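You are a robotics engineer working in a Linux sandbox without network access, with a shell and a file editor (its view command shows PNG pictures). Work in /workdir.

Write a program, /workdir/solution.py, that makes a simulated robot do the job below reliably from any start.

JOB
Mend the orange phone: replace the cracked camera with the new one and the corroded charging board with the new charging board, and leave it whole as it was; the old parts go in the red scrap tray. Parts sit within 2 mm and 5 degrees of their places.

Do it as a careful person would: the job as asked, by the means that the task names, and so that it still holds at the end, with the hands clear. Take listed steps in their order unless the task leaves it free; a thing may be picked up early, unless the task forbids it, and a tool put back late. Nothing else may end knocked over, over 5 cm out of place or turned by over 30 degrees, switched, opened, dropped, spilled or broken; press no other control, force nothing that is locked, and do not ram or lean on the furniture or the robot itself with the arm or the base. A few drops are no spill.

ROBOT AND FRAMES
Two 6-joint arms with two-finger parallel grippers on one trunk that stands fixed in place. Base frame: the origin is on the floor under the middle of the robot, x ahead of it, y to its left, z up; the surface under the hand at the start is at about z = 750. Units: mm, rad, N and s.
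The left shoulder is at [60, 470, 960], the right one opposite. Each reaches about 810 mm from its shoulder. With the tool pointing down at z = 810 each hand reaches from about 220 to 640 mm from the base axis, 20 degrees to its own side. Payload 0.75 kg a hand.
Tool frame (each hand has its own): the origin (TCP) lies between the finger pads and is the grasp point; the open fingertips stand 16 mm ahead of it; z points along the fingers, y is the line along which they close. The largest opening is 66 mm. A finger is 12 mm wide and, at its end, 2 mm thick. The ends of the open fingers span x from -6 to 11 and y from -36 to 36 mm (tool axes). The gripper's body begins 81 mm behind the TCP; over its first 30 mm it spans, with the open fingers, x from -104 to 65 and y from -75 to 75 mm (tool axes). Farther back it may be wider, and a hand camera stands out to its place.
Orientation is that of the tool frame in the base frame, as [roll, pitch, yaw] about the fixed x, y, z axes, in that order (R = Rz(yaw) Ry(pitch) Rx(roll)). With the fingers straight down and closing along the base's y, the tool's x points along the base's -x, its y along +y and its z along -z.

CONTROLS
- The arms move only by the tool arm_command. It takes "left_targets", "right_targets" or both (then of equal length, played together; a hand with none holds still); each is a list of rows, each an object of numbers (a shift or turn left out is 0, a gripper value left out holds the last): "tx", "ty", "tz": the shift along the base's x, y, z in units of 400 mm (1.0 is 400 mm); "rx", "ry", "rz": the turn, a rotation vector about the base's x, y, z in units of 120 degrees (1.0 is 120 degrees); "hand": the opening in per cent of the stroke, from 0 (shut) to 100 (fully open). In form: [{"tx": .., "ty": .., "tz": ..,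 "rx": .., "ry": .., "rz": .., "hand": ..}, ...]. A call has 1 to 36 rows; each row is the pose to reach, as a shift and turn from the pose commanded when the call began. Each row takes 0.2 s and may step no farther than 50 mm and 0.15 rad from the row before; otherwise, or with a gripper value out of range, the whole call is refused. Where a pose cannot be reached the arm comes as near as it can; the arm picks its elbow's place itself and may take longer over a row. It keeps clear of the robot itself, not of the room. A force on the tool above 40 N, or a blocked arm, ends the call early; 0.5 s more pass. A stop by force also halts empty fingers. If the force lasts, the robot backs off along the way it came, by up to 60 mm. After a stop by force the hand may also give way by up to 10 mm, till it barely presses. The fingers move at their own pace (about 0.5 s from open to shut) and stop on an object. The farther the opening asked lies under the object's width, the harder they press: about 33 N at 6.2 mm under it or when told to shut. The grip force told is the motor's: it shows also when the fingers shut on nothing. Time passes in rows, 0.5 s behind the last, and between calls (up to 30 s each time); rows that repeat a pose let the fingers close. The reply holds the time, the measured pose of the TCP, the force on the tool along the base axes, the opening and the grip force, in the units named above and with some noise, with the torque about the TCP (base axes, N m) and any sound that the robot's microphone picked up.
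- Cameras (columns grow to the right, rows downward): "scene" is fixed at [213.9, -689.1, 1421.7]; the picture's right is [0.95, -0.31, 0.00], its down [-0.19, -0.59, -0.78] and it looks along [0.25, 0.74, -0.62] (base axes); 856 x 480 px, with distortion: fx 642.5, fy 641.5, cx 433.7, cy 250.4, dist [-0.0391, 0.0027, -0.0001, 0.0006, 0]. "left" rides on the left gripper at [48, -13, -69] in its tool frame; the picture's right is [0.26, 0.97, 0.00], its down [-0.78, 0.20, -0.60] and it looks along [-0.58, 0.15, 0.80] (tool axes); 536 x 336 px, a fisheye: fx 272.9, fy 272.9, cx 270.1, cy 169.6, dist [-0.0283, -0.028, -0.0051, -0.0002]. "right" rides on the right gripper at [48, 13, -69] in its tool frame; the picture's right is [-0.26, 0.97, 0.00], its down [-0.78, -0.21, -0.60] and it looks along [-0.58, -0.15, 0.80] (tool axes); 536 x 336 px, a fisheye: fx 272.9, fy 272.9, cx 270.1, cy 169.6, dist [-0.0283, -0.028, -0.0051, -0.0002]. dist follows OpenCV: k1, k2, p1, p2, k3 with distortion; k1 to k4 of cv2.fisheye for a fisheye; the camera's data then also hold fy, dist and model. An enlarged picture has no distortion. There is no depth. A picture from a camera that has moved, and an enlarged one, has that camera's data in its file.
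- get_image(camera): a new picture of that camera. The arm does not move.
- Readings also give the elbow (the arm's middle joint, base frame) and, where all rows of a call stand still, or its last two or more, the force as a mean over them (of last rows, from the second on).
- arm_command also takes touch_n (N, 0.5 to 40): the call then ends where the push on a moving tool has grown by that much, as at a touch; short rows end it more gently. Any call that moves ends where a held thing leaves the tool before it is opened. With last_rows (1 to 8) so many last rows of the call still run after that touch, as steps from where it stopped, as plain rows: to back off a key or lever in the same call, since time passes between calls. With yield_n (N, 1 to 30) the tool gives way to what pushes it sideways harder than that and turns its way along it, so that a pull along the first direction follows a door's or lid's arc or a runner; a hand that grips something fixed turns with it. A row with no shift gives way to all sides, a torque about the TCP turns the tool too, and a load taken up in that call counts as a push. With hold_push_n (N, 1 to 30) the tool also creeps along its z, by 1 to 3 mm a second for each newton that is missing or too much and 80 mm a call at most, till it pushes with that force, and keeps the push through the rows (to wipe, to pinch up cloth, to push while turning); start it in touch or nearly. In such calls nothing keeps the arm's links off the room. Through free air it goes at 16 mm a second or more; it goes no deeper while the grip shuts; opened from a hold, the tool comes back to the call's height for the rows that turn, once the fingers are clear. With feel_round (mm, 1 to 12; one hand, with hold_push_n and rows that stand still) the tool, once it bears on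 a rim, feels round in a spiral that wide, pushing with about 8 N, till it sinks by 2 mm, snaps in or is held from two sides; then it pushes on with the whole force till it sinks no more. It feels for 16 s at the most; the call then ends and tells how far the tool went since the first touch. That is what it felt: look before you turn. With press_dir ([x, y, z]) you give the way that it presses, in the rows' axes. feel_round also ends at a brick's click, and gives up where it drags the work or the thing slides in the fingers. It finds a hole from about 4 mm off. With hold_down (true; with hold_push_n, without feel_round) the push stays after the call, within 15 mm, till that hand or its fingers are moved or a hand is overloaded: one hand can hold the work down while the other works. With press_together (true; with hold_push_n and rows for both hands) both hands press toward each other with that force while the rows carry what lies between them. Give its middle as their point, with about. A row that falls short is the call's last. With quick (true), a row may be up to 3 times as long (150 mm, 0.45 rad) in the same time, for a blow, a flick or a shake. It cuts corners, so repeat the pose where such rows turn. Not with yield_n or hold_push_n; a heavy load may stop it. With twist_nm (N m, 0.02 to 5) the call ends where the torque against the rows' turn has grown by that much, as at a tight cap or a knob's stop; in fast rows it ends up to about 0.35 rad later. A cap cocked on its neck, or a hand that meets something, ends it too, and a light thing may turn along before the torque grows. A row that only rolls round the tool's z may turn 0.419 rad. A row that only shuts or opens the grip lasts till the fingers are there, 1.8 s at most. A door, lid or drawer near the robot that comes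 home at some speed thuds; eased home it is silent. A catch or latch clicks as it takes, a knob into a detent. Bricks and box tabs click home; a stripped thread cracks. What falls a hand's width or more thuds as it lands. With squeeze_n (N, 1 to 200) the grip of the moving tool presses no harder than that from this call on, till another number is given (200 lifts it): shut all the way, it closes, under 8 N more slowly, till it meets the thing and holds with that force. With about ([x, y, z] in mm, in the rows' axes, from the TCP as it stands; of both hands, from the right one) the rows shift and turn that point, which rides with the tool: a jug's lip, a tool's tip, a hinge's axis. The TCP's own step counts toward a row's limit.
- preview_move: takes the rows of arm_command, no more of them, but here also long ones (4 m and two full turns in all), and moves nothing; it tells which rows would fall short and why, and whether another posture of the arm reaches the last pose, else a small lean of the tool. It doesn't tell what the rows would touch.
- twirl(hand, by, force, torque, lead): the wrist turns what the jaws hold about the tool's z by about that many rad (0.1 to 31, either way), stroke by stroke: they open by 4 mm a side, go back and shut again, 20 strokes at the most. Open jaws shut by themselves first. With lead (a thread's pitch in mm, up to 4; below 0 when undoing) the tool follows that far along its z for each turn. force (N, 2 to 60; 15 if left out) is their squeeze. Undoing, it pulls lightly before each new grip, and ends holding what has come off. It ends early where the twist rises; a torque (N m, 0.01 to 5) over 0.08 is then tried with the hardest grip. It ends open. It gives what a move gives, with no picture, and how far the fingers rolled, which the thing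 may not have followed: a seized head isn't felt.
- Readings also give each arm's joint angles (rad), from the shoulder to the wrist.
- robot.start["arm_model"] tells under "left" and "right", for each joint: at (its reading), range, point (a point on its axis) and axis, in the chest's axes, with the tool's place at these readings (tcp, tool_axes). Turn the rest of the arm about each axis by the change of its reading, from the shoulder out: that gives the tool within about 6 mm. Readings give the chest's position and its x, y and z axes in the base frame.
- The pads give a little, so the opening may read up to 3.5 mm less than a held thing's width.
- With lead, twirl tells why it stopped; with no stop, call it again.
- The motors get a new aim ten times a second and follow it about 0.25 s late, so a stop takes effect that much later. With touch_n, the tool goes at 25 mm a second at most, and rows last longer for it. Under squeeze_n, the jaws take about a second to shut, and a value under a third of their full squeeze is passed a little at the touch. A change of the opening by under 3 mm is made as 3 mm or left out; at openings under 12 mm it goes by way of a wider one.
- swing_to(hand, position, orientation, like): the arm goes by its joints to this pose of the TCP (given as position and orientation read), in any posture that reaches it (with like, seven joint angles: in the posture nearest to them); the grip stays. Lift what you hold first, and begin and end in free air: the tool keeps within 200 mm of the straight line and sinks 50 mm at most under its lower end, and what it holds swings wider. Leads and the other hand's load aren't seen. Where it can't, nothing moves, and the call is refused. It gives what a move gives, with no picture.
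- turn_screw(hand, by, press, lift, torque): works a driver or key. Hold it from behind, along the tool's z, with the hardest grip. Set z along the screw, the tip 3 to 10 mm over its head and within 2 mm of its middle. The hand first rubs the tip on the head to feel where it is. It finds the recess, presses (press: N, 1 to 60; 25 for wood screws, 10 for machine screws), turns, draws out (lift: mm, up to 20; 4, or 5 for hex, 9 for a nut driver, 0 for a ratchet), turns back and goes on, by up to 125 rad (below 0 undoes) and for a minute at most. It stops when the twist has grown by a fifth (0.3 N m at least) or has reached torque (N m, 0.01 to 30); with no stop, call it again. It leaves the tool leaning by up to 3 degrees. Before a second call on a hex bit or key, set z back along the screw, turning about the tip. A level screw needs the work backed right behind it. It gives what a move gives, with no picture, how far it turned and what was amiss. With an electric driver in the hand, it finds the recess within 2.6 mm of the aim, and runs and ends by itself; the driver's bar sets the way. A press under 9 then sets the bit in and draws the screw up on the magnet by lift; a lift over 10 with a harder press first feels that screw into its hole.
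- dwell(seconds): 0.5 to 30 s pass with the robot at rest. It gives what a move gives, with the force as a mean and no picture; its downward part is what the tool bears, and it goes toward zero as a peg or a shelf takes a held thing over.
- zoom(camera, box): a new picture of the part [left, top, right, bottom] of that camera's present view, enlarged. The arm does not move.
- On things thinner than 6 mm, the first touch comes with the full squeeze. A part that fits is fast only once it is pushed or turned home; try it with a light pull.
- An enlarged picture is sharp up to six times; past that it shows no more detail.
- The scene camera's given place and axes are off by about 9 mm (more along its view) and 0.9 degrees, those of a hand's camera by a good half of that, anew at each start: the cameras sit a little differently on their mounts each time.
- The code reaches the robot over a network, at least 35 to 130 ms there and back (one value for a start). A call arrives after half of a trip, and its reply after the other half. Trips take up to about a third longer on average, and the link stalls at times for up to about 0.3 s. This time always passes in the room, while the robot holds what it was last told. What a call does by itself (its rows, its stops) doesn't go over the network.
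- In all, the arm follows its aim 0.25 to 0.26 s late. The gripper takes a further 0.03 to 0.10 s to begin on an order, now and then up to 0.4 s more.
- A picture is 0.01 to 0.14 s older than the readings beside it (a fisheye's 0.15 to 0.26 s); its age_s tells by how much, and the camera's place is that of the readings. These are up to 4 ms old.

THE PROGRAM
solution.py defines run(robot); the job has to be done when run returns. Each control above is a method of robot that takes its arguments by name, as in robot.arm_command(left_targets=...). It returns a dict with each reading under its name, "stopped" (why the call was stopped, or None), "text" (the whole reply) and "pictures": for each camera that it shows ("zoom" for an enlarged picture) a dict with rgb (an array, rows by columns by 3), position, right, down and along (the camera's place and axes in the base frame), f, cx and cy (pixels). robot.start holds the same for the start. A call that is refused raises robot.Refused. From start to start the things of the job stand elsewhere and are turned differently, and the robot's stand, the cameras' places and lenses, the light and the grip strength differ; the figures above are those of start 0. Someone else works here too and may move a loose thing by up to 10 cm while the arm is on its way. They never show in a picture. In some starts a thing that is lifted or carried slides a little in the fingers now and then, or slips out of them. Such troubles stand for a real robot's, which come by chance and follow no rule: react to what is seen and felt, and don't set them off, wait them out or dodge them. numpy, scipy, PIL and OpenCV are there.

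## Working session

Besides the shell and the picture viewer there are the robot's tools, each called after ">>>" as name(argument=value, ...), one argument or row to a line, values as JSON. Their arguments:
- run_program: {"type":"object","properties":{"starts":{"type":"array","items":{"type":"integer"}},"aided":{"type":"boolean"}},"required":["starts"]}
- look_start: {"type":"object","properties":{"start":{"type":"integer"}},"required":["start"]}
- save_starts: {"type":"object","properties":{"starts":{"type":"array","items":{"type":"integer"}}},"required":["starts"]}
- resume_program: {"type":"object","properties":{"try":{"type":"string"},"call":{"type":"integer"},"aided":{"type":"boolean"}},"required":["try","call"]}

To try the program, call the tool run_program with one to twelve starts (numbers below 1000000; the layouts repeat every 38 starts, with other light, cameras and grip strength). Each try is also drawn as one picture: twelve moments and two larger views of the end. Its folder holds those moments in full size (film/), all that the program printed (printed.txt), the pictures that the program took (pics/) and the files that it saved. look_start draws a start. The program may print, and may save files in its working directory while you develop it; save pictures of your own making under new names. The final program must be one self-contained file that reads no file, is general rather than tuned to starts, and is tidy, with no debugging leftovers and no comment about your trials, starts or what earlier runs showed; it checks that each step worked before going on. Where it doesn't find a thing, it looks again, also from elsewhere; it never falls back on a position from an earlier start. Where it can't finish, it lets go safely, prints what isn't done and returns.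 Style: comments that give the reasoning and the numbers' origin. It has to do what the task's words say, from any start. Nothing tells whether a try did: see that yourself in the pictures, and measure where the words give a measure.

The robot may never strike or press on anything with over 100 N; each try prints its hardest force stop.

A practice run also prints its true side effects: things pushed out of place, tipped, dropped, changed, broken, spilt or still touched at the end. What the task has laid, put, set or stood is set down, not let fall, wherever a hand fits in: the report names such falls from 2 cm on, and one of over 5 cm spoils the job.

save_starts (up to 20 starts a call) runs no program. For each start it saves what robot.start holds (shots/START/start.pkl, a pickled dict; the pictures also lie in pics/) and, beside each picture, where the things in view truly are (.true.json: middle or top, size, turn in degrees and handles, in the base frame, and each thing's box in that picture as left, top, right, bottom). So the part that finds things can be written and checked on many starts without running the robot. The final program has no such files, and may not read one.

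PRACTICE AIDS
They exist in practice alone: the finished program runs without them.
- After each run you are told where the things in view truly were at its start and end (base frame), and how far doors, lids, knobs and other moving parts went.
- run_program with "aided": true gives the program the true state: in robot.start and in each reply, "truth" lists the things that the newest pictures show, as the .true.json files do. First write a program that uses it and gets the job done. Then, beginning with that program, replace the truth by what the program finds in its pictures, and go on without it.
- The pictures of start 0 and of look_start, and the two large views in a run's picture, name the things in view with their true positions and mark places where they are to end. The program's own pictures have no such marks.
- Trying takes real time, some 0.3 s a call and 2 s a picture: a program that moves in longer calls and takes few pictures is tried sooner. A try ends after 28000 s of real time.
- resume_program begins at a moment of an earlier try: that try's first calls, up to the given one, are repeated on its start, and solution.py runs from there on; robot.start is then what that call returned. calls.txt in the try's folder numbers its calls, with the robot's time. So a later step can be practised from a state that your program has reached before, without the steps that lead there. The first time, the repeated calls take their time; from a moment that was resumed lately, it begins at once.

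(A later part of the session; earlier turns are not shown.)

>>> run_program(
  starts=[96,97,98,99,100,101,102,103,104,93,94,95],
  aided=true,
)

```text
start 96: the program ran to its end; ended at 1240 s after 747 calls; force stops 0; side effects: none; picture: runs/037_start96/film.png
truly, at the start (base frame, mm): phone chassis middle [450.0, -144.0, 782.0], turned -90.0 degrees; new camera middle [401.0, 1.0, 764.0], turned -90.0 degrees; new charging board middle [339.0, 1.0, 763.0], turned -90.0 degrees; phone back middle [450.0, -144.0, 786.0], turned -90.0 degrees; red scrap tray top [544.0, -14.0, 754.0], turned -152.0 degrees; battery cell middle [325.0, -405.0, 763.0], turned -90.0 degrees; cleaning caddy middle [450.0, 197.0, 761.0], turned -90.0 degrees; battery cell middle [325.0, -439.0, 763.0], turned -90.0 degrees; battery cell middle [325.0, -473.0, 763.0], turned -90.0 degrees; contact plate middle [440.0, -450.0, 762.0], turned -90.0 degrees; scrap tray middle [544.0, -14.0, 760.0], turned -152.0 degrees; battery cell middle [325.0, -507.0, 763.0], turned -90.0 degrees; battery cell middle [325.0, -541.0, 763.0], turned -90.0 degrees; cell spacer middle [545.0, -450.0, 760.0], turned -90.0 degrees; battery cell middle [325.0, -575.0, 763.0], turned -90.0 degrees; power bank foot middle [465.0, -615.0, 762.0], turned -90.0 degrees
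truly, at the end (base frame, mm): phone chassis middle [450.0, -144.0, 782.0], turned -90.0 degrees; new camera middle [501.0, -127.0, 786.0], turned -90.0 degrees; new charging board middle [428.0, -144.0, 785.0], turned -90.0 degrees; phone back middle [450.0, -144.0, 786.0], turned -90.0 degrees; cracked camera middle [530.0, -54.0, 757.0], turned -60.0 degrees; corroded charging board middle [530.0, -10.0, 756.0], turned -150.0 degrees; red scrap tray top [544.0, -14.0, 754.0], turned -152.0 degrees; battery cell middle [325.0, -405.0, 763.0], turned -90.0 degrees; battery cell middle [325.0, -439.0, 763.0], turned -90.0 degrees; battery cell middle [325.0, -473.0, 763.0], turned -90.0 degrees; contact plate middle [440.0, -450.0, 762.0], turned -90.0 degrees; cleaning caddy middle [450.0, 197.0, 761.0], turned -90.0 degrees; battery cell middle [325.0, -507.0, 763.0], turned -90.0 degrees; polishing cloth middle [437.0, 489.0, 769.0], its own corners [[398.0, 489.0, 751.0], [456.0, 413.0, 751.0], [380.0, 514.0, 776.0], [455.0, 609.0, 751.0]], 23% lying open; battery cell middle [325.0, -541.0, 763.0], turned -90.0 degrees; battery cell middle [325.0, -575.0, 763.0], turned -90.0 degrees
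Trying again: dropped on purpose
Trying again: dropped on purpose
Trying again: the mainboard cover has come to rest on something
Trying again: dropped on purpose
Trying again: dropped on purpose
Trying again: dropped on purpose
Trying again: dropped on purpose
Trying again: dropped on purpose
The phone is mended.

start 97: the program ran to its end; ended at 1231 s after 696 calls; force stops 0; side effects: none; picture: runs/037_start97/film.png
truly, at the start (base frame, mm): phone chassis middle [450.0, -194.0, 782.0], turned -90.0 degrees; new camera middle [401.0, -49.0, 764.0], turned -90.0 degrees; new charging board middle [339.0, -49.0, 763.0], turned -90.0 degrees; phone back middle [450.0, -194.0, 786.0], turned -90.0 degrees; red scrap tray top [540.0, -83.0, 754.0], turned -94.0 degrees; cleaning caddy middle [450.0, 147.0, 761.0], turned -90.0 degrees; contact plate middle [440.0, -500.0, 762.0], turned -90.0 degrees; battery cell middle [325.0, -455.0, 763.0], turned -90.0 degrees; battery cell middle [325.0, -489.0, 763.0], turned -90.0 degrees; battery cell middle [325.0, -523.0, 763.0], turned -90.0 degrees; battery cell middle [325.0, -557.0, 763.0], turned -90.0 degrees; cell spacer middle [545.0, -500.0, 760.0], turned -90.0 degrees; scrap tray middle [540.0, -83.0, 760.0], turned -94.0 degrees; battery cell middle [325.0, -591.0, 763.0], turned -90.0 degrees; battery cell middle [325.0, -625.0, 763.0], turned -90.0 degrees; power bank foot middle [465.0, -665.0, 762.0], turned -90.0 degrees
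truly, at the end (base frame, mm): phone chassis middle [450.0, -194.0, 782.0], turned -90.0 degrees; new camera middle [501.0, -177.0, 786.0], turned -90.0 degrees; new charging board middle [428.0, -194.0, 785.0], turned -90.0 degrees; phone back middle [450.0, -194.0, 786.0], turned -90.0 degrees; cracked camera middle [499.0, -103.0, 757.0], turned -75.0 degrees; corroded charging board middle [547.0, -71.0, 756.0], turned -60.0 degrees; red scrap tray top [540.0, -83.0, 754.0], turned -94.0 degrees; battery cell middle [325.0, -455.0, 763.0], turned -90.0 degrees; polishing cloth middle [437.0, 439.0, 769.0], its own corners [[398.0, 439.0, 751.0], [456.0, 363.0, 751.0], [380.0, 464.0, 776.0], [455.0, 559.0, 751.0]], 23% lying open; battery cell middle [325.0, -489.0, 763.0], turned -90.0 degrees; battery cell middle [325.0, -523.0, 763.0], turned -90.0 degrees; cleaning caddy middle [450.0, 147.0, 761.0], turned -90.0 degrees; contact plate middle [440.0, -500.0, 762.0], turned -90.0 degrees; battery cell middle [325.0, -557.0, 763.0], turned -90.0 degrees; battery cell middle [325.0, -591.0, 763.0], turned -90.0 degrees; cell spacer middle [545.0, -500.0, 760.0], turned -90.0 degrees
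Trying again: dropped on purpose
Trying again: dropped on purpose
Trying again: dropped on purpose
Trying again: dropped on purpose
Trying again: stopped in row 28 (right hand): the held thing left the tool; the commanded pose is now the measured one
Trying again: dropped on purpose
The phone is mended.

start 98: the program ran to its end; ended at 1147 s after 696 calls; force stops 0; side effects: none; picture: runs/037_start98/film.png
truly, at the start (base frame, mm): phone chassis middle [500.0, -144.0, 782.0], turned -90.0 degrees; new camera middle [451.0, 1.0, 764.0], turned -90.0 degrees; new charging board middle [389.0, 1.0, 763.0], turned -90.0 degrees; phone back middle [500.0, -144.0, 786.0], turned -90.0 degrees; red scrap tray top [532.0, -9.0, 754.0], turned -174.0 degrees; cleaning caddy middle [500.0, 197.0, 761.0], turned -90.0 degrees; scrap tray middle [532.0, -9.0, 760.0], turned -174.0 degrees; battery cell middle [375.0, -405.0, 763.0], turned -90.0 degrees; battery cell middle [375.0, -439.0, 763.0], turned -90.0 degrees; battery cell middle [375.0, -473.0, 763.0], turned -90.0 degrees; battery cell middle [375.0, -507.0, 763.0], turned -90.0 degrees; contact plate middle [490.0, -450.0, 762.0], turned -90.0 degrees; battery cell middle [375.0, -541.0, 763.0], turned -90.0 degrees; battery cell middle [375.0, -575.0, 763.0], turned -90.0 degrees; cell spacer middle [595.0, -450.0, 760.0], turned -90.0 degrees
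truly, at the end (base frame, mm): phone chassis middle [500.0, -144.0, 782.0], turned -90.0 degrees; new camera middle [551.0, -127.0, 786.0], turned -90.0 degrees; new charging board middle [478.0, -144.0, 785.0], turned -90.0 degrees; phone back middle [500.0, -144.0, 786.0], turned -90.0 degrees; cracked camera middle [514.0, -39.0, 757.0], turned -62.0 degrees; corroded charging board middle [536.0, 10.0, 756.0], turned -31.0 degrees; red scrap tray top [532.0, -4.0, 754.0], turned -175.0 degrees; battery cell middle [375.0, -405.0, 763.0], turned -90.0 degrees; battery cell middle [375.0, -439.0, 763.0], turned -90.0 degrees; battery cell middle [375.0, -473.0, 763.0], turned -90.0 degrees; battery cell middle [375.0, -507.0, 763.0], turned -90.0 degrees; contact plate middle [490.0, -450.0, 762.0], turned -90.0 degrees; cleaning caddy middle [500.0, 197.0, 761.0], turned -90.0 degrees; battery cell middle [375.0, -541.0, 763.0], turned -90.0 degrees; polishing cloth middle [487.0, 489.0, 769.0], its own corners [[448.0, 489.0, 751.0], [506.0, 413.0, 751.0], [430.0, 514.0, 776.0], [505.0, 609.0, 751.0]], 23% lying open; battery cell middle [375.0, -575.0, 763.0], turned -90.0 degrees
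Trying again: stopped in row 12 (right hand): the held thing left the tool; the commanded pose is now the measured one
Trying again: stopped in row 7 (right hand): the held thing left the tool; the commanded pose is now the measured one
Trying again: dropped on purpose
Trying again: dropped on purpose
Trying again: dropped on purpose
Trying again: dropped on purpose
Trying again: dropped on purpose
Trying again: dropped on purpose
The phone is mended.

start 99: the program ran to its end; ended at 1362 s after 749 calls; force stops 0; side effects: none; picture: runs/037_start99/film.png
truly, at the start (base frame, mm): phone chassis middle [450.0, -194.0, 782.0], turned -90.0 degrees; new camera middle [401.0, -49.0, 764.0], turned -90.0 degrees; new charging board middle [339.0, -49.0, 763.0], turned -90.0 degrees; phone back middle [450.0, -194.0, 786.0], turned -90.0 degrees; red scrap tray top [509.0, -80.0, 754.0], turned 93.0 degrees; scrap tray middle [509.0, -80.0, 760.0], turned 93.0 degrees; cleaning caddy middle [450.0, 147.0, 761.0], turned -90.0 degrees; battery cell middle [325.0, -455.0, 763.0], turned -90.0 degrees; contact plate middle [440.0, -500.0, 762.0], turned -90.0 degrees; battery cell middle [325.0, -489.0, 763.0], turned -90.0 degrees; battery cell middle [325.0, -523.0, 763.0], turned -90.0 degrees; battery cell middle [325.0, -557.0, 763.0], turned -90.0 degrees; cell spacer middle [545.0, -500.0, 760.0], turned -90.0 degrees; battery cell middle [325.0, -591.0, 763.0], turned -90.0 degrees; battery cell middle [325.0, -625.0, 763.0], turned -90.0 degrees; leaflet middle [729.0, -147.0, 883.0], turned -89.0 degrees
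truly, at the end (base frame, mm): phone chassis middle [450.0, -194.0, 782.0], turned -90.0 degrees; new camera middle [501.0, -177.0, 786.0], turned -90.0 degrees; new charging board middle [426.0, -133.0, 752.0], turned -94.0 degrees; mainboard cover middle [329.0, -150.0, 753.0], turned -90.0 degrees; speaker housing middle [360.0, -345.0, 753.0], turned -60.0 degrees; slim battery middle [314.0, -269.0, 752.0], turned -30.0 degrees; phone back middle [450.0, -306.0, 753.0], turned -90.0 degrees; cracked camera middle [490.0, -66.0, 757.0], turned -96.0 degrees; corroded charging board middle [501.0, -50.0, 756.0], turned -116.0 degrees; red scrap tray top [516.0, -48.0, 754.0], turned 71.0 degrees; battery cell middle [325.0, -455.0, 763.0], turned -90.0 degrees; polishing cloth middle [437.0, 439.0, 769.0], its own corners [[398.0, 439.0, 751.0], [456.0, 363.0, 751.0], [380.0, 464.0, 776.0], [455.0, 559.0, 751.0]], 23% lying open; battery cell middle [325.0, -489.0, 763.0], turned -90.0 degrees; battery cell middle [325.0, -523.0, 763.0], turned -90.0 degrees; cleaning caddy middle [450.0, 147.0, 761.0], turned -90.0 degrees; contact plate middle [440.0, -500.0, 762.0], turned -90.0 degrees
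Trying again: dropped on purpose
Trying again: dropped on purpose
Trying again: dropped on purpose
Trying again: stopped in row 8 (right hand): the held thing left the tool; the commanded pose is now the measured one
Trying again: dropped on purpose
Trying again: stopped in row 6 (right hand): the held thing left the tool; the commanded pose is now the measured one
Trying again: dropped on purpose
Trying again: the fingers have missed the new charging board
Trying again: stopped in row 8 (right hand): the held thing left the tool; the commanded pose is now the measured one
Trying again: stopped in row 12 (right hand): the held thing left the tool; the commanded pose is now the measured one
Trying again: stopped in row 8 (right hand): the held thing left the tool; the commanded pose is now the measured one
Trying again: stopped in row 5 (right hand): the held thing left the tool; the commanded pose is now the measured one
Trying again: stopped in row 9 (right hand): the held thing left the tool; the commanded pose is now the measured one
Trying again: stopped in row 3 (right hand): the held thing left the tool; the commanded pose is now the measured one
Trying again: stopped in row 11 (right hand): the held thing left the tool; the commanded pose is now the measured one
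Trying again: stopped in row 8 (right hand): the held thing left the tool; the commanded pose is now the measured one
Trying again: the fingers have missed the new charging board
Trying again: stopped in row 11 (right hand): the held thing left the tool; the commanded pose is now the measured one
Trying again: stopped in row 4 (right hand): the held thing left the tool; the commanded pose is now the measured one
Stopped: the new charging board could not be put in the phone. Not done: new charging board in the phone; mainboard cover in the phone; speaker housing in the phone; battery in the phone; phone back in the phone.

start 100: the program ran to its end; ended at 1350 s after 830 calls; force stops 0; side effects: none; picture: runs/037_start100/film.png
truly, at the start (base frame, mm): phone chassis middle [450.0, -94.0, 782.0], turned -90.0 degrees; new camera middle [401.0, 51.0, 764.0], turned -90.0 degrees; new charging board middle [339.0, 51.0, 763.0], turned -90.0 degrees; phone back middle [450.0, -94.0, 786.0], turned -90.0 degrees; red scrap tray top [524.0, 34.0, 754.0], turned -134.0 degrees; battery cell middle [325.0, -355.0, 763.0], turned -90.0 degrees; contact plate middle [440.0, -400.0, 762.0], turned -90.0 degrees; battery cell middle [325.0, -389.0, 763.0], turned -90.0 degrees; battery cell middle [325.0, -423.0, 763.0], turned -90.0 degrees; battery cell middle [325.0, -457.0, 763.0], turned -90.0 degrees; cell spacer middle [545.0, -400.0, 760.0], turned -90.0 degrees; battery cell middle [325.0, -491.0, 763.0], turned -90.0 degrees; battery cell middle [325.0, -525.0, 763.0], turned -90.0 degrees; power bank foot middle [465.0, -565.0, 762.0], turned -90.0 degrees; cleaning caddy middle [450.0, 247.0, 761.0], turned -90.0 degrees; scrap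 tray middle [524.0, 34.0, 760.0], turned -134.0 degrees
truly, at the end (base frame, mm): phone chassis middle [450.0, -94.0, 782.0], turned -90.0 degrees; new camera middle [501.0, -77.0, 786.0], turned -90.0 degrees; new charging board middle [428.0, -94.0, 785.0], turned -91.0 degrees; mainboard cover middle [496.0, -94.0, 786.0], turned -90.0 degrees; phone back middle [450.0, -94.0, 786.0], turned -90.0 degrees; cracked camera middle [508.0, 4.0, 757.0], turned -45.0 degrees; corroded charging board middle [514.0, 37.0, 756.0], turned -135.0 degrees; red scrap tray top [524.0, 34.0, 754.0], turned -134.0 degrees; battery cell middle [325.0, -355.0, 763.0], turned -90.0 degrees; battery cell middle [325.0, -389.0, 763.0], turned -90.0 degrees; battery cell middle [325.0, -423.0, 763.0], turned -90.0 degrees; battery cell middle [325.0, -457.0, 763.0], turned -90.0 degrees; contact plate middle [440.0, -400.0, 762.0], turned -90.0 degrees; cleaning caddy middle [450.0, 247.0, 761.0], turned -90.0 degrees; battery cell middle [325.0, -491.0, 763.0], turned -90.0 degrees; battery cell middle [325.0, -525.0, 763.0], turned -90.0 degrees
Trying again: dropped on purpose
Trying again: stopped in row 21 (right hand): the held thing left the tool; the commanded pose is now the measured one
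Trying again: stopped in row 14 (left hand): the held thing left the tool; the commanded pose is now the measured one
Trying again: dropped on purpose
Trying again: dropped on purpose
Trying again: stopped in row 14 (right hand): the held thing left the tool; the commanded pose is now the measured one
Trying again: dropped on purpose
Trying again: stopped in row 13 (right hand): the held thing left the tool; the commanded pose is now the measured one
Trying again: stopped in row 11 (right hand): the held thing left the tool; the commanded pose is now the measured one
The phone is mended.

start 101: the program ran to its end; ended at 1534 s after 888 calls; force stops 0; side effects: none; picture: runs/037_start101/film.png
truly, at the start (base frame, mm): phone chassis middle [500.0, -144.0, 782.0], turned -90.0 degrees; new camera middle [451.0, 1.0, 764.0], turned -90.0 degrees; new charging board middle [389.0, 1.0, 763.0], turned -90.0 degrees; phone back middle [500.0, -144.0, 786.0], turned -90.0 degrees; red scrap tray top [554.0, 5.0, 754.0], turned -109.0 degrees; battery cell middle [375.0, -405.0, 763.0], turned -90.0 degrees; battery cell middle [375.0, -439.0, 763.0], turned -90.0 degrees; scrap tray middle [554.0, 5.0, 760.0], turned -109.0 degrees; battery cell middle [375.0, -473.0, 763.0], turned -90.0 degrees; cleaning caddy middle [500.0, 197.0, 761.0], turned -90.0 degrees; contact plate middle [490.0, -450.0, 762.0], turned -90.0 degrees; battery cell middle [375.0, -507.0, 763.0], turned -90.0 degrees; battery cell middle [375.0, -541.0, 763.0], turned -90.0 degrees; cell spacer middle [595.0, -450.0, 760.0], turned -90.0 degrees; battery cell middle [375.0, -575.0, 763.0], turned -90.0 degrees; power bank foot middle [515.0, -615.0, 762.0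], turned -90.0 degrees
truly, at the end (base frame, mm): phone chassis middle [500.0, -144.0, 782.0], turned -90.0 degrees; new camera middle [551.0, -127.0, 786.0], turned -90.0 degrees; new charging board middle [389.0, 1.0, 763.0], turned -90.0 degrees; mainboard cover middle [381.0, -66.0, 753.0], turned -90.0 degrees; speaker housing middle [380.0, -174.0, 753.0], turned -90.0 degrees; slim battery middle [380.0, -249.0, 752.0], turned -90.0 degrees; phone back middle [500.0, -250.0, 753.0], turned -90.0 degrees; cracked camera middle [514.0, -9.0, 757.0], turned -45.0 degrees; corroded charging board middle [446.0, -94.0, 774.0], turned -165.0 degrees; red scrap tray top [554.0, 5.0, 754.0], turned -109.0 degrees; battery cell middle [375.0, -405.0, 763.0], turned -90.0 degrees; battery cell middle [375.0, -439.0, 763.0], turned -90.0 degrees; battery cell middle [375.0, -473.0, 763.0], turned -90.0 degrees; battery cell middle [375.0, -507.0, 763.0], turned -90.0 degrees; cleaning caddy middle [500.0, 197.0, 761.0], turned -90.0 degrees; contact plate middle [490.0, -450.0, 762.0], turned -90.0 degrees
Trying again: stopped in row 17 (right hand): the held thing left the tool; the commanded pose is now the measured one
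Trying again: dropped on purpose
Trying again: the fingers do not get round the corroded charging board
Trying again: the fingers do not get round the corroded charging board
Trying again: the fingers do not get round the corroded charging board
Trying again: the fingers do not get round the corroded charging board
Trying again: the fingers do not get round the corroded charging board
Trying again: the fingers do not get round the corroded charging board
Trying again: the fingers do not get round the corroded charging board
Trying again: the fingers do not get round the corroded charging board
Trying again: the fingers do not get round the corroded charging board
Trying again: the fingers do not get round the corroded charging board
Trying again: the fingers do not get round the corroded charging board
Trying again: the fingers do not get round the corroded charging board
Trying again: the fingers do not get round the corroded charging board
Trying again: the fingers do not get round the corroded charging board
Trying again: the fingers do not get round the corroded charging board
Stopped: the corroded charging board could not be put in the scrap tray. Not done: corroded charging board in the scrap tray; new charging board in the phone; mainboard cover in the phone; speaker housing in the phone; battery in the phone; phone back in the phone.

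start 102: the program ran to its end; ended at 1150 s after 691 calls; force stops 0; side effects: none; picture: runs/037_start102/film.png
truly, at the start (base frame, mm): phone chassis middle [500.0, -194.0, 782.0], turned -90.0 degrees; new camera middle [451.0, -49.0, 764.0], turned -90.0 degrees; new charging board middle [389.0, -49.0, 763.0], turned -90.0 degrees; phone back middle [500.0, -194.0, 786.0], turned -90.0 degrees; red scrap tray top [569.0, -64.0, 754.0], turned 97.0 degrees; cleaning caddy middle [500.0, 147.0, 761.0], turned -90.0 degrees; scrap tray middle [569.0, -64.0, 760.0], turned 97.0 degrees; battery cell middle [375.0, -455.0, 763.0], turned -90.0 degrees; battery cell middle [375.0, -489.0, 763.0], turned -90.0 degrees; contact plate middle [490.0, -500.0, 762.0], turned -90.0 degrees; battery cell middle [375.0, -523.0, 763.0], turned -90.0 degrees; battery cell middle [375.0, -557.0, 763.0], turned -90.0 degrees; cell spacer middle [595.0, -500.0, 760.0], turned -90.0 degrees; battery cell middle [375.0, -591.0, 763.0], turned -90.0 degrees; battery cell middle [375.0, -625.0, 763.0], turned -90.0 degrees
truly, at the end (base frame, mm): phone chassis middle [500.0, -194.0, 782.0], turned -90.0 degrees; new camera middle [551.0, -177.0, 786.0], turned -90.0 degrees; new charging board middle [478.0, -194.0, 785.0], turned -90.0 degrees; phone back middle [500.0, -194.0, 786.0], turned -90.0 degrees; cracked camera middle [529.0, -89.0, 757.0], turned -75.0 degrees; corroded charging board middle [569.0, -53.0, 756.0], turned -45.0 degrees; red scrap tray top [569.0, -64.0, 754.0], turned 97.0 degrees; battery cell middle [375.0, -455.0, 763.0], turned -90.0 degrees; battery cell middle [375.0, -489.0, 763.0], turned -90.0 degrees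; polishing cloth middle [487.0, 439.0, 769.0], its own corners [[448.0, 439.0, 751.0], [506.0, 363.0, 751.0], [430.0, 464.0, 776.0], [505.0, 559.0, 751.0]], 23% lying open; battery cell middle [375.0, -523.0, 763.0], turned -90.0 degrees; battery cell middle [375.0, -557.0, 763.0], turned -90.0 degrees; cleaning caddy middle [500.0, 147.0, 761.0], turned -90.0 degrees; contact plate middle [490.0, -500.0, 762.0], turned -90.0 degrees; battery cell middle [375.0, -591.0, 763.0], turned -90.0 degrees; battery cell middle [375.0, -625.0, 763.0], turned -90.0 degrees
Trying again: dropped on purpose
Trying again: dropped on purpose
Trying again: dropped on purpose
Trying again: dropped on purpose
Trying again: dropped on purpose
Trying again: dropped on purpose
Trying again: dropped on purpose
The phone is mended.

start 103: the program ran to its end; ended at 786 s after 417 calls; force stops 0; side effects: none; picture: runs/037_start103/film.png
truly, at the start (base frame, mm): phone chassis middle [450.0, -194.0, 782.0], turned -90.0 degrees; new camera middle [401.0, -49.0, 764.0], turned -90.0 degrees; new charging board middle [339.0, -49.0, 763.0], turned -90.0 degrees; phone back middle [450.0, -194.0, 786.0], turned -90.0 degrees; red scrap tray top [537.0, -67.0, 754.0], turned -72.0 degrees; scrap tray middle [537.0, -67.0, 760.0], turned -72.0 degrees; battery cell middle [325.0, -455.0, 763.0], turned -90.0 degrees; cleaning caddy middle [450.0, 147.0, 761.0], turned -90.0 degrees; battery cell middle [325.0, -489.0, 763.0], turned -90.0 degrees; battery cell middle [325.0, -523.0, 763.0], turned -90.0 degrees; contact plate middle [440.0, -500.0, 762.0], turned -90.0 degrees; battery cell middle [325.0, -557.0, 763.0], turned -90.0 degrees; battery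 cell middle [325.0, -591.0, 763.0], turned -90.0 degrees; cell spacer middle [545.0, -500.0, 760.0], turned -90.0 degrees; battery cell middle [325.0, -625.0, 763.0], turned -90.0 degrees
truly, at the end (base frame, mm): phone chassis middle [450.0, -194.0, 782.0], turned -90.0 degrees; new camera middle [501.0, -177.0, 786.0], turned -90.0 degrees; new charging board middle [428.0, -194.0, 785.0], turned -90.0 degrees; mainboard cover middle [496.0, -194.0, 786.0], turned -90.0 degrees; speaker housing middle [284.0, -386.0, 753.0], turned -60.0 degrees; slim battery middle [315.0, -285.0, 752.0], turned -60.0 degrees; phone back middle [450.0, -296.0, 753.0], turned -92.0 degrees; cracked camera middle [507.0, -97.0, 757.0], turned -60.0 degrees; corroded charging board middle [542.0, -56.0, 756.0], turned -45.0 degrees; red scrap tray top [537.0, -67.0, 754.0], turned -71.0 degrees; battery cell middle [325.0, -455.0, 763.0], turned -90.0 degrees; battery cell middle [325.0, -489.0, 763.0], turned -90.0 degrees; polishing cloth middle [437.0, 439.0, 769.0], its own corners [[398.0, 439.0, 751.0], [456.0, 363.0, 751.0], [380.0, 464.0, 776.0], [455.0, 559.0, 751.0]], 23% lying open; battery cell middle [325.0, -523.0, 763.0], turned -90.0 degrees; cleaning caddy middle [450.0, 147.0, 761.0], turned -90.0 degrees; contact plate middle [440.0, -500.0, 762.0], turned -90.0 degrees
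Trying again: stopped in row 15 (right hand): the held thing left the tool; the commanded pose is now the measured one
Trying again: dropped on purpose
Trying again: dropped on purpose
Trying again: the speaker housing is not where it was
Stopped: the speaker housing is nowhere to be seen. Not done: speaker housing in the phone; battery in the phone; phone back in the phone.

start 104: the program ran to its end; ended at 1480 s after 890 calls; force stops 0; side effects: none; picture: runs/037_start104/film.png
truly, at the start (base frame, mm): phone chassis middle [450.0, -94.0, 782.0], turned -90.0 degrees; new camera middle [401.0, 51.0, 764.0], turned -90.0 degrees; new charging board middle [339.0, 51.0, 763.0], turned -90.0 degrees; phone back middle [450.0, -94.0, 786.0], turned -90.0 degrees; red scrap tray top [553.0, 21.0, 754.0], turned 160.0 degrees; cleaning caddy middle [450.0, 247.0, 761.0], turned -90.0 degrees; battery cell middle [325.0, -355.0, 763.0], turned -90.0 degrees; battery cell middle [325.0, -389.0, 763.0], turned -90.0 degrees; scrap tray middle [553.0, 21.0, 760.0], turned 160.0 degrees; battery cell middle [325.0, -423.0, 763.0], turned -90.0 degrees; contact plate middle [440.0, -400.0, 762.0], turned -90.0 degrees; battery cell middle [325.0, -457.0, 763.0], turned -90.0 degrees; battery cell middle [325.0, -491.0, 763.0], turned -90.0 degrees; cell spacer middle [545.0, -400.0, 760.0], turned -90.0 degrees; battery cell middle [325.0, -525.0, 763.0], turned -90.0 degrees; leaflet middle [754.0, -22.0, 883.0], turned -85.0 degrees
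truly, at the end (base frame, mm): phone chassis middle [450.0, -94.0, 782.0], turned -90.0 degrees; new camera middle [501.0, -77.0, 786.0], turned -90.0 degrees; new charging board middle [428.0, -94.0, 785.0], turned -90.0 degrees; mainboard cover middle [496.0, -94.0, 786.0], turned -90.0 degrees; phone back middle [450.0, -94.0, 786.0], turned -90.0 degrees; cracked camera middle [525.0, 1.0, 757.0], turned -45.0 degrees; corroded charging board middle [559.0, 30.0, 756.0], turned -120.0 degrees; red scrap tray top [553.0, 21.0, 754.0], turned 160.0 degrees; battery cell middle [325.0, -355.0, 763.0], turned -90.0 degrees; battery cell middle [325.0, -389.0, 763.0], turned -90.0 degrees; battery cell middle [325.0, -423.0, 763.0], turned -90.0 degrees; battery cell middle [325.0, -457.0, 763.0], turned -90.0 degrees; contact plate middle [440.0, -400.0, 762.0], turned -90.0 degrees; cleaning caddy middle [450.0, 247.0, 761.0], turned -90.0 degrees; battery cell middle [325.0, -491.0, 763.0], turned -90.0 degrees; battery cell middle [325.0, -525.0, 763.0], turned -90.0 degrees
Trying again: dropped on purpose
Trying again: dropped on purpose
Trying again: dropped on purpose
Trying again: the fingers have missed the new charging board
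Trying again: dropped on purpose
Trying again: dropped on purpose
Trying again: dropped on purpose
Trying again: stopped in row 1 (left hand): the held thing left the tool; the commanded pose is now the measured one
Trying again: dropped on purpose
The phone is mended.

start 93: the program ran to its end; ended at 1233 s after 603 calls; force stops 0; side effects: none; picture: runs/037_start93/film.png
truly, at the start (base frame, mm): phone chassis middle [450.0, -94.0, 782.0], turned -90.0 degrees; new camera middle [401.0, 51.0, 764.0], turned -90.0 degrees; new charging board middle [339.0, 51.0, 763.0], turned -90.0 degrees; phone back middle [450.0, -94.0, 786.0], turned -90.0 degrees; cracked camera middle [501.0, -77.0, 786.0], turned -90.0 degrees; red scrap tray top [483.0, 50.0, 754.0], turned 10.0 degrees; scrap tray middle [483.0, 50.0, 760.0], turned 10.0 degrees; contact plate middle [440.0, -400.0, 762.0], turned -90.0 degrees; battery cell middle [325.0, -355.0, 763.0], turned -90.0 degrees; battery cell middle [325.0, -389.0, 763.0], turned -90.0 degrees; cleaning caddy middle [450.0, 247.0, 761.0], turned -90.0 degrees; cell spacer middle [545.0, -400.0, 760.0], turned -90.0 degrees; battery cell middle [325.0, -423.0, 763.0], turned -90.0 degrees; battery cell middle [325.0, -457.0, 763.0], turned -90.0 degrees; battery cell middle [325.0, -491.0, 763.0], turned -90.0 degrees; battery cell middle [325.0, -525.0, 763.0], turned -90.0 degrees
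truly, at the end (base frame, mm): phone chassis middle [450.0, -94.0, 782.0], turned -90.0 degrees; new camera middle [501.0, -77.0, 786.0], turned -90.0 degrees; new charging board middle [428.0, -94.0, 785.0], turned -90.0 degrees; mainboard cover middle [496.0, -94.0, 786.0], turned -90.0 degrees; speaker housing middle [399.0, -160.0, 760.0], turned 87.0 degrees; slim battery middle [329.0, -213.0, 752.0], turned -90.0 degrees; phone back middle [449.0, -198.0, 753.0], turned -90.0 degrees; cracked camera middle [463.0, 15.0, 757.0], turned -60.0 degrees; corroded charging board middle [488.0, 53.0, 756.0], turned -135.0 degrees; red scrap tray top [483.0, 50.0, 754.0], turned 10.0 degrees; battery cell middle [325.0, -355.0, 763.0], turned -90.0 degrees; battery cell middle [325.0, -389.0, 763.0], turned -90.0 degrees; battery cell middle [325.0, -423.0, 763.0], turned -90.0 degrees; battery cell middle [325.0, -457.0, 763.0], turned -90.0 degrees; contact plate middle [440.0, -400.0, 762.0], turned -90.0 degrees; cleaning caddy middle [450.0, 247.0, 761.0], turned -90.0 degrees
Trying again: the fingers do not get round the cracked camera
Trying again: dropped on purpose
Trying again: dropped on purpose
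Stopped: the speaker housing is nowhere to be seen. Not done: speaker housing in the phone; battery in the phone; phone back in the phone.

start 94: the program ran to its end; ended at 1472 s after 826 calls; force stops 0; side effects: none; picture: runs/037_start94/film.png
truly, at the start (base frame, mm): phone chassis middle [450.0, -94.0, 782.0], turned -90.0 degrees; new camera middle [401.0, 51.0, 764.0], turned -90.0 degrees; new charging board middle [339.0, 51.0, 763.0], turned -90.0 degrees; phone back middle [450.0, -94.0, 786.0], turned -90.0 degrees; red scrap tray top [501.0, 53.0, 754.0], turned -66.0 degrees; scrap tray middle [501.0, 53.0, 760.0], turned -66.0 degrees; cleaning caddy middle [450.0, 247.0, 761.0], turned -90.0 degrees; battery cell middle [325.0, -355.0, 763.0], turned -90.0 degrees; battery cell middle [325.0, -389.0, 763.0], turned -90.0 degrees; contact plate middle [440.0, -400.0, 762.0], turned -90.0 degrees; battery cell middle [325.0, -423.0, 763.0], turned -90.0 degrees; battery cell middle [325.0, -457.0, 763.0], turned -90.0 degrees; cell spacer middle [545.0, -400.0, 760.0], turned -90.0 degrees; battery cell middle [325.0, -491.0, 763.0], turned -90.0 degrees; battery cell middle [325.0, -525.0, 763.0], turned -90.0 degrees; power bank foot middle [465.0, -565.0, 762.0], turned -90.0 degrees
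truly, at the end (base frame, mm): phone chassis middle [450.0, -94.0, 782.0], turned -90.0 degrees; new camera middle [501.0, -77.0, 786.0], turned -90.0 degrees; new charging board middle [426.0, -29.0, 752.0], turned -115.0 degrees; mainboard cover middle [329.0, -32.0, 753.0], turned -90.0 degrees; speaker housing middle [316.0, -139.0, 753.0], turned -150.0 degrees; slim battery middle [327.0, -216.0, 752.0], turned 30.0 degrees; phone back middle [454.0, -224.0, 753.0], turned -86.0 degrees; cracked camera middle [477.0, 20.0, 757.0], turned -60.0 degrees; corroded charging board middle [510.0, 54.0, 756.0], turned -105.0 degrees; red scrap tray top [501.0, 53.0, 754.0], turned -66.0 degrees; battery cell middle [325.0, -355.0, 763.0], turned -90.0 degrees; battery cell middle [325.0, -389.0, 763.0], turned -90.0 degrees; battery cell middle [325.0, -423.0, 763.0], turned -90.0 degrees; battery cell middle [325.0, -457.0, 763.0], turned -90.0 degrees; contact plate middle [440.0, -400.0, 762.0], turned -90.0 degrees; cleaning caddy middle [450.0, 247.0, 761.0], turned -90.0 degrees
Trying again: stopped in row 14 (right hand): the held thing left the tool; the commanded pose is now the measured one
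Trying again: dropped on purpose
Trying again: dropped on purpose
Trying again: dropped on purpose
Trying again: dropped on purpose
Trying again: dropped on purpose
Trying again: dropped on purpose
Trying again: dropped on purpose
Trying again: the fingers have missed the new charging board
Trying again: the fingers have missed the new charging board
Trying again: the fingers have missed the new charging board
Trying again: the fingers have missed the new charging board
Trying again: the fingers have missed the new charging board
Trying again: the fingers have missed the new charging board
Trying again: stopped in row 2 (left hand): the held thing left the tool; the commanded pose is now the measured one
Trying again: the fingers have missed the new charging board
Trying again: the fingers have missed the new charging board
Trying again: stopped in row 1 (left hand): the held thing left the tool; the commanded pose is now the measured one
Trying again: the fingers have missed the new charging board
Trying again: the fingers have missed the new charging board
Stopped: the new charging board could not be put in the phone. Not done: new charging board in the phone; mainboard cover in the phone; speaker housing in the phone; battery in the phone; phone back in the phone.

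start 95: the program ran to its end; ended at 1165 s after 713 calls; force stops 0; side effects: none; picture: runs/037_start95/film.png
truly, at the start (base frame, mm): phone chassis middle [450.0, -94.0, 782.0], turned -90.0 degrees; new camera middle [401.0, 51.0, 764.0], turned -90.0 degrees; new charging board middle [336.0, 50.0, 763.0], turned -89.0 degrees; phone back middle [450.0, -94.0, 786.0], turned -90.0 degrees; cracked camera middle [501.0, -77.0, 786.0], turned -90.0 degrees; red scrap tray top [498.0, 35.0, 754.0], turned -165.0 degrees; contact plate middle [440.0, -400.0, 762.0], turned -90.0 degrees; battery cell middle [325.0, -355.0, 763.0], turned -90.0 degrees; cell spacer middle [545.0, -400.0, 760.0], turned -90.0 degrees; battery cell middle [325.0, -389.0, 763.0], turned -90.0 degrees; battery cell middle [325.0, -423.0, 763.0], turned -90.0 degrees; battery cell middle [325.0, -457.0, 763.0], turned -90.0 degrees; scrap tray middle [498.0, 35.0, 760.0], turned -165.0 degrees; cleaning caddy middle [450.0, 247.0, 761.0], turned -90.0 degrees; battery cell middle [325.0, -491.0, 763.0], turned -90.0 degrees; battery cell middle [325.0, -525.0, 763.0], turned -90.0 degrees
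truly, at the end (base frame, mm): phone chassis middle [450.0, -94.0, 782.0], turned -90.0 degrees; new camera middle [501.0, -77.0, 786.0], turned -91.0 degrees; new charging board middle [428.0, -94.0, 785.0], turned -90.0 degrees; phone back middle [450.0, -94.0, 786.0], turned -90.0 degrees; cracked camera middle [480.0, 3.0, 757.0], turned -60.0 degrees; corroded charging board middle [504.0, 39.0, 756.0], turned -120.0 degrees; red scrap tray top [498.0, 37.0, 754.0], turned -166.0 degrees; battery cell middle [325.0, -355.0, 763.0], turned -90.0 degrees; battery cell middle [325.0, -389.0, 763.0], turned -90.0 degrees; battery cell middle [325.0, -423.0, 763.0], turned -90.0 degrees; battery cell middle [325.0, -457.0, 763.0], turned -90.0 degrees; contact plate middle [440.0, -400.0, 762.0], turned -90.0 degrees; cleaning caddy middle [450.0, 247.0, 761.0], turned -90.0 degrees; battery cell middle [325.0, -491.0, 763.0], turned -90.0 degrees; battery cell middle [325.0, -525.0, 763.0], turned -90.0 degrees; cell spacer middle [545.0, -400.0, 760.0], turned -90.0 degrees
Trying again: dropped on purpose
Trying again: dropped on purpose
Trying again: dropped on purpose
Trying again: dropped on purpose
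Trying again: dropped on purpose
Trying again: dropped on purpose
Trying again: dropped on purpose
The phone is mended.
```

```bash
cd /workdir && ls; wc -l src/*.py; ls runs | tail -30
```

```text
dev
pics
runs
shots
solution.py
src
start0
  123 src/a_head.py
  210 src/c_vision.py
  228 src/c_wshapes.py
  137 src/c_xmodel.py
  280 src/d_arm.py
  131 src/e_hand.py
  706 src/f_job.py
 1815 total
035_start24
035_start25
035_start26
035_start27
035_start28
035_start29
036_start105
036_start29
036_start58
036_start59
036_start60
036_start61
036_start62
036_start63
036_start64
036_start65
036_start66
036_start67
037_start100
037_start101
037_start102
037_start103
037_start104
037_start93
037_start94
037_start95
037_start96
037_start97
037_start98
037_start99
```

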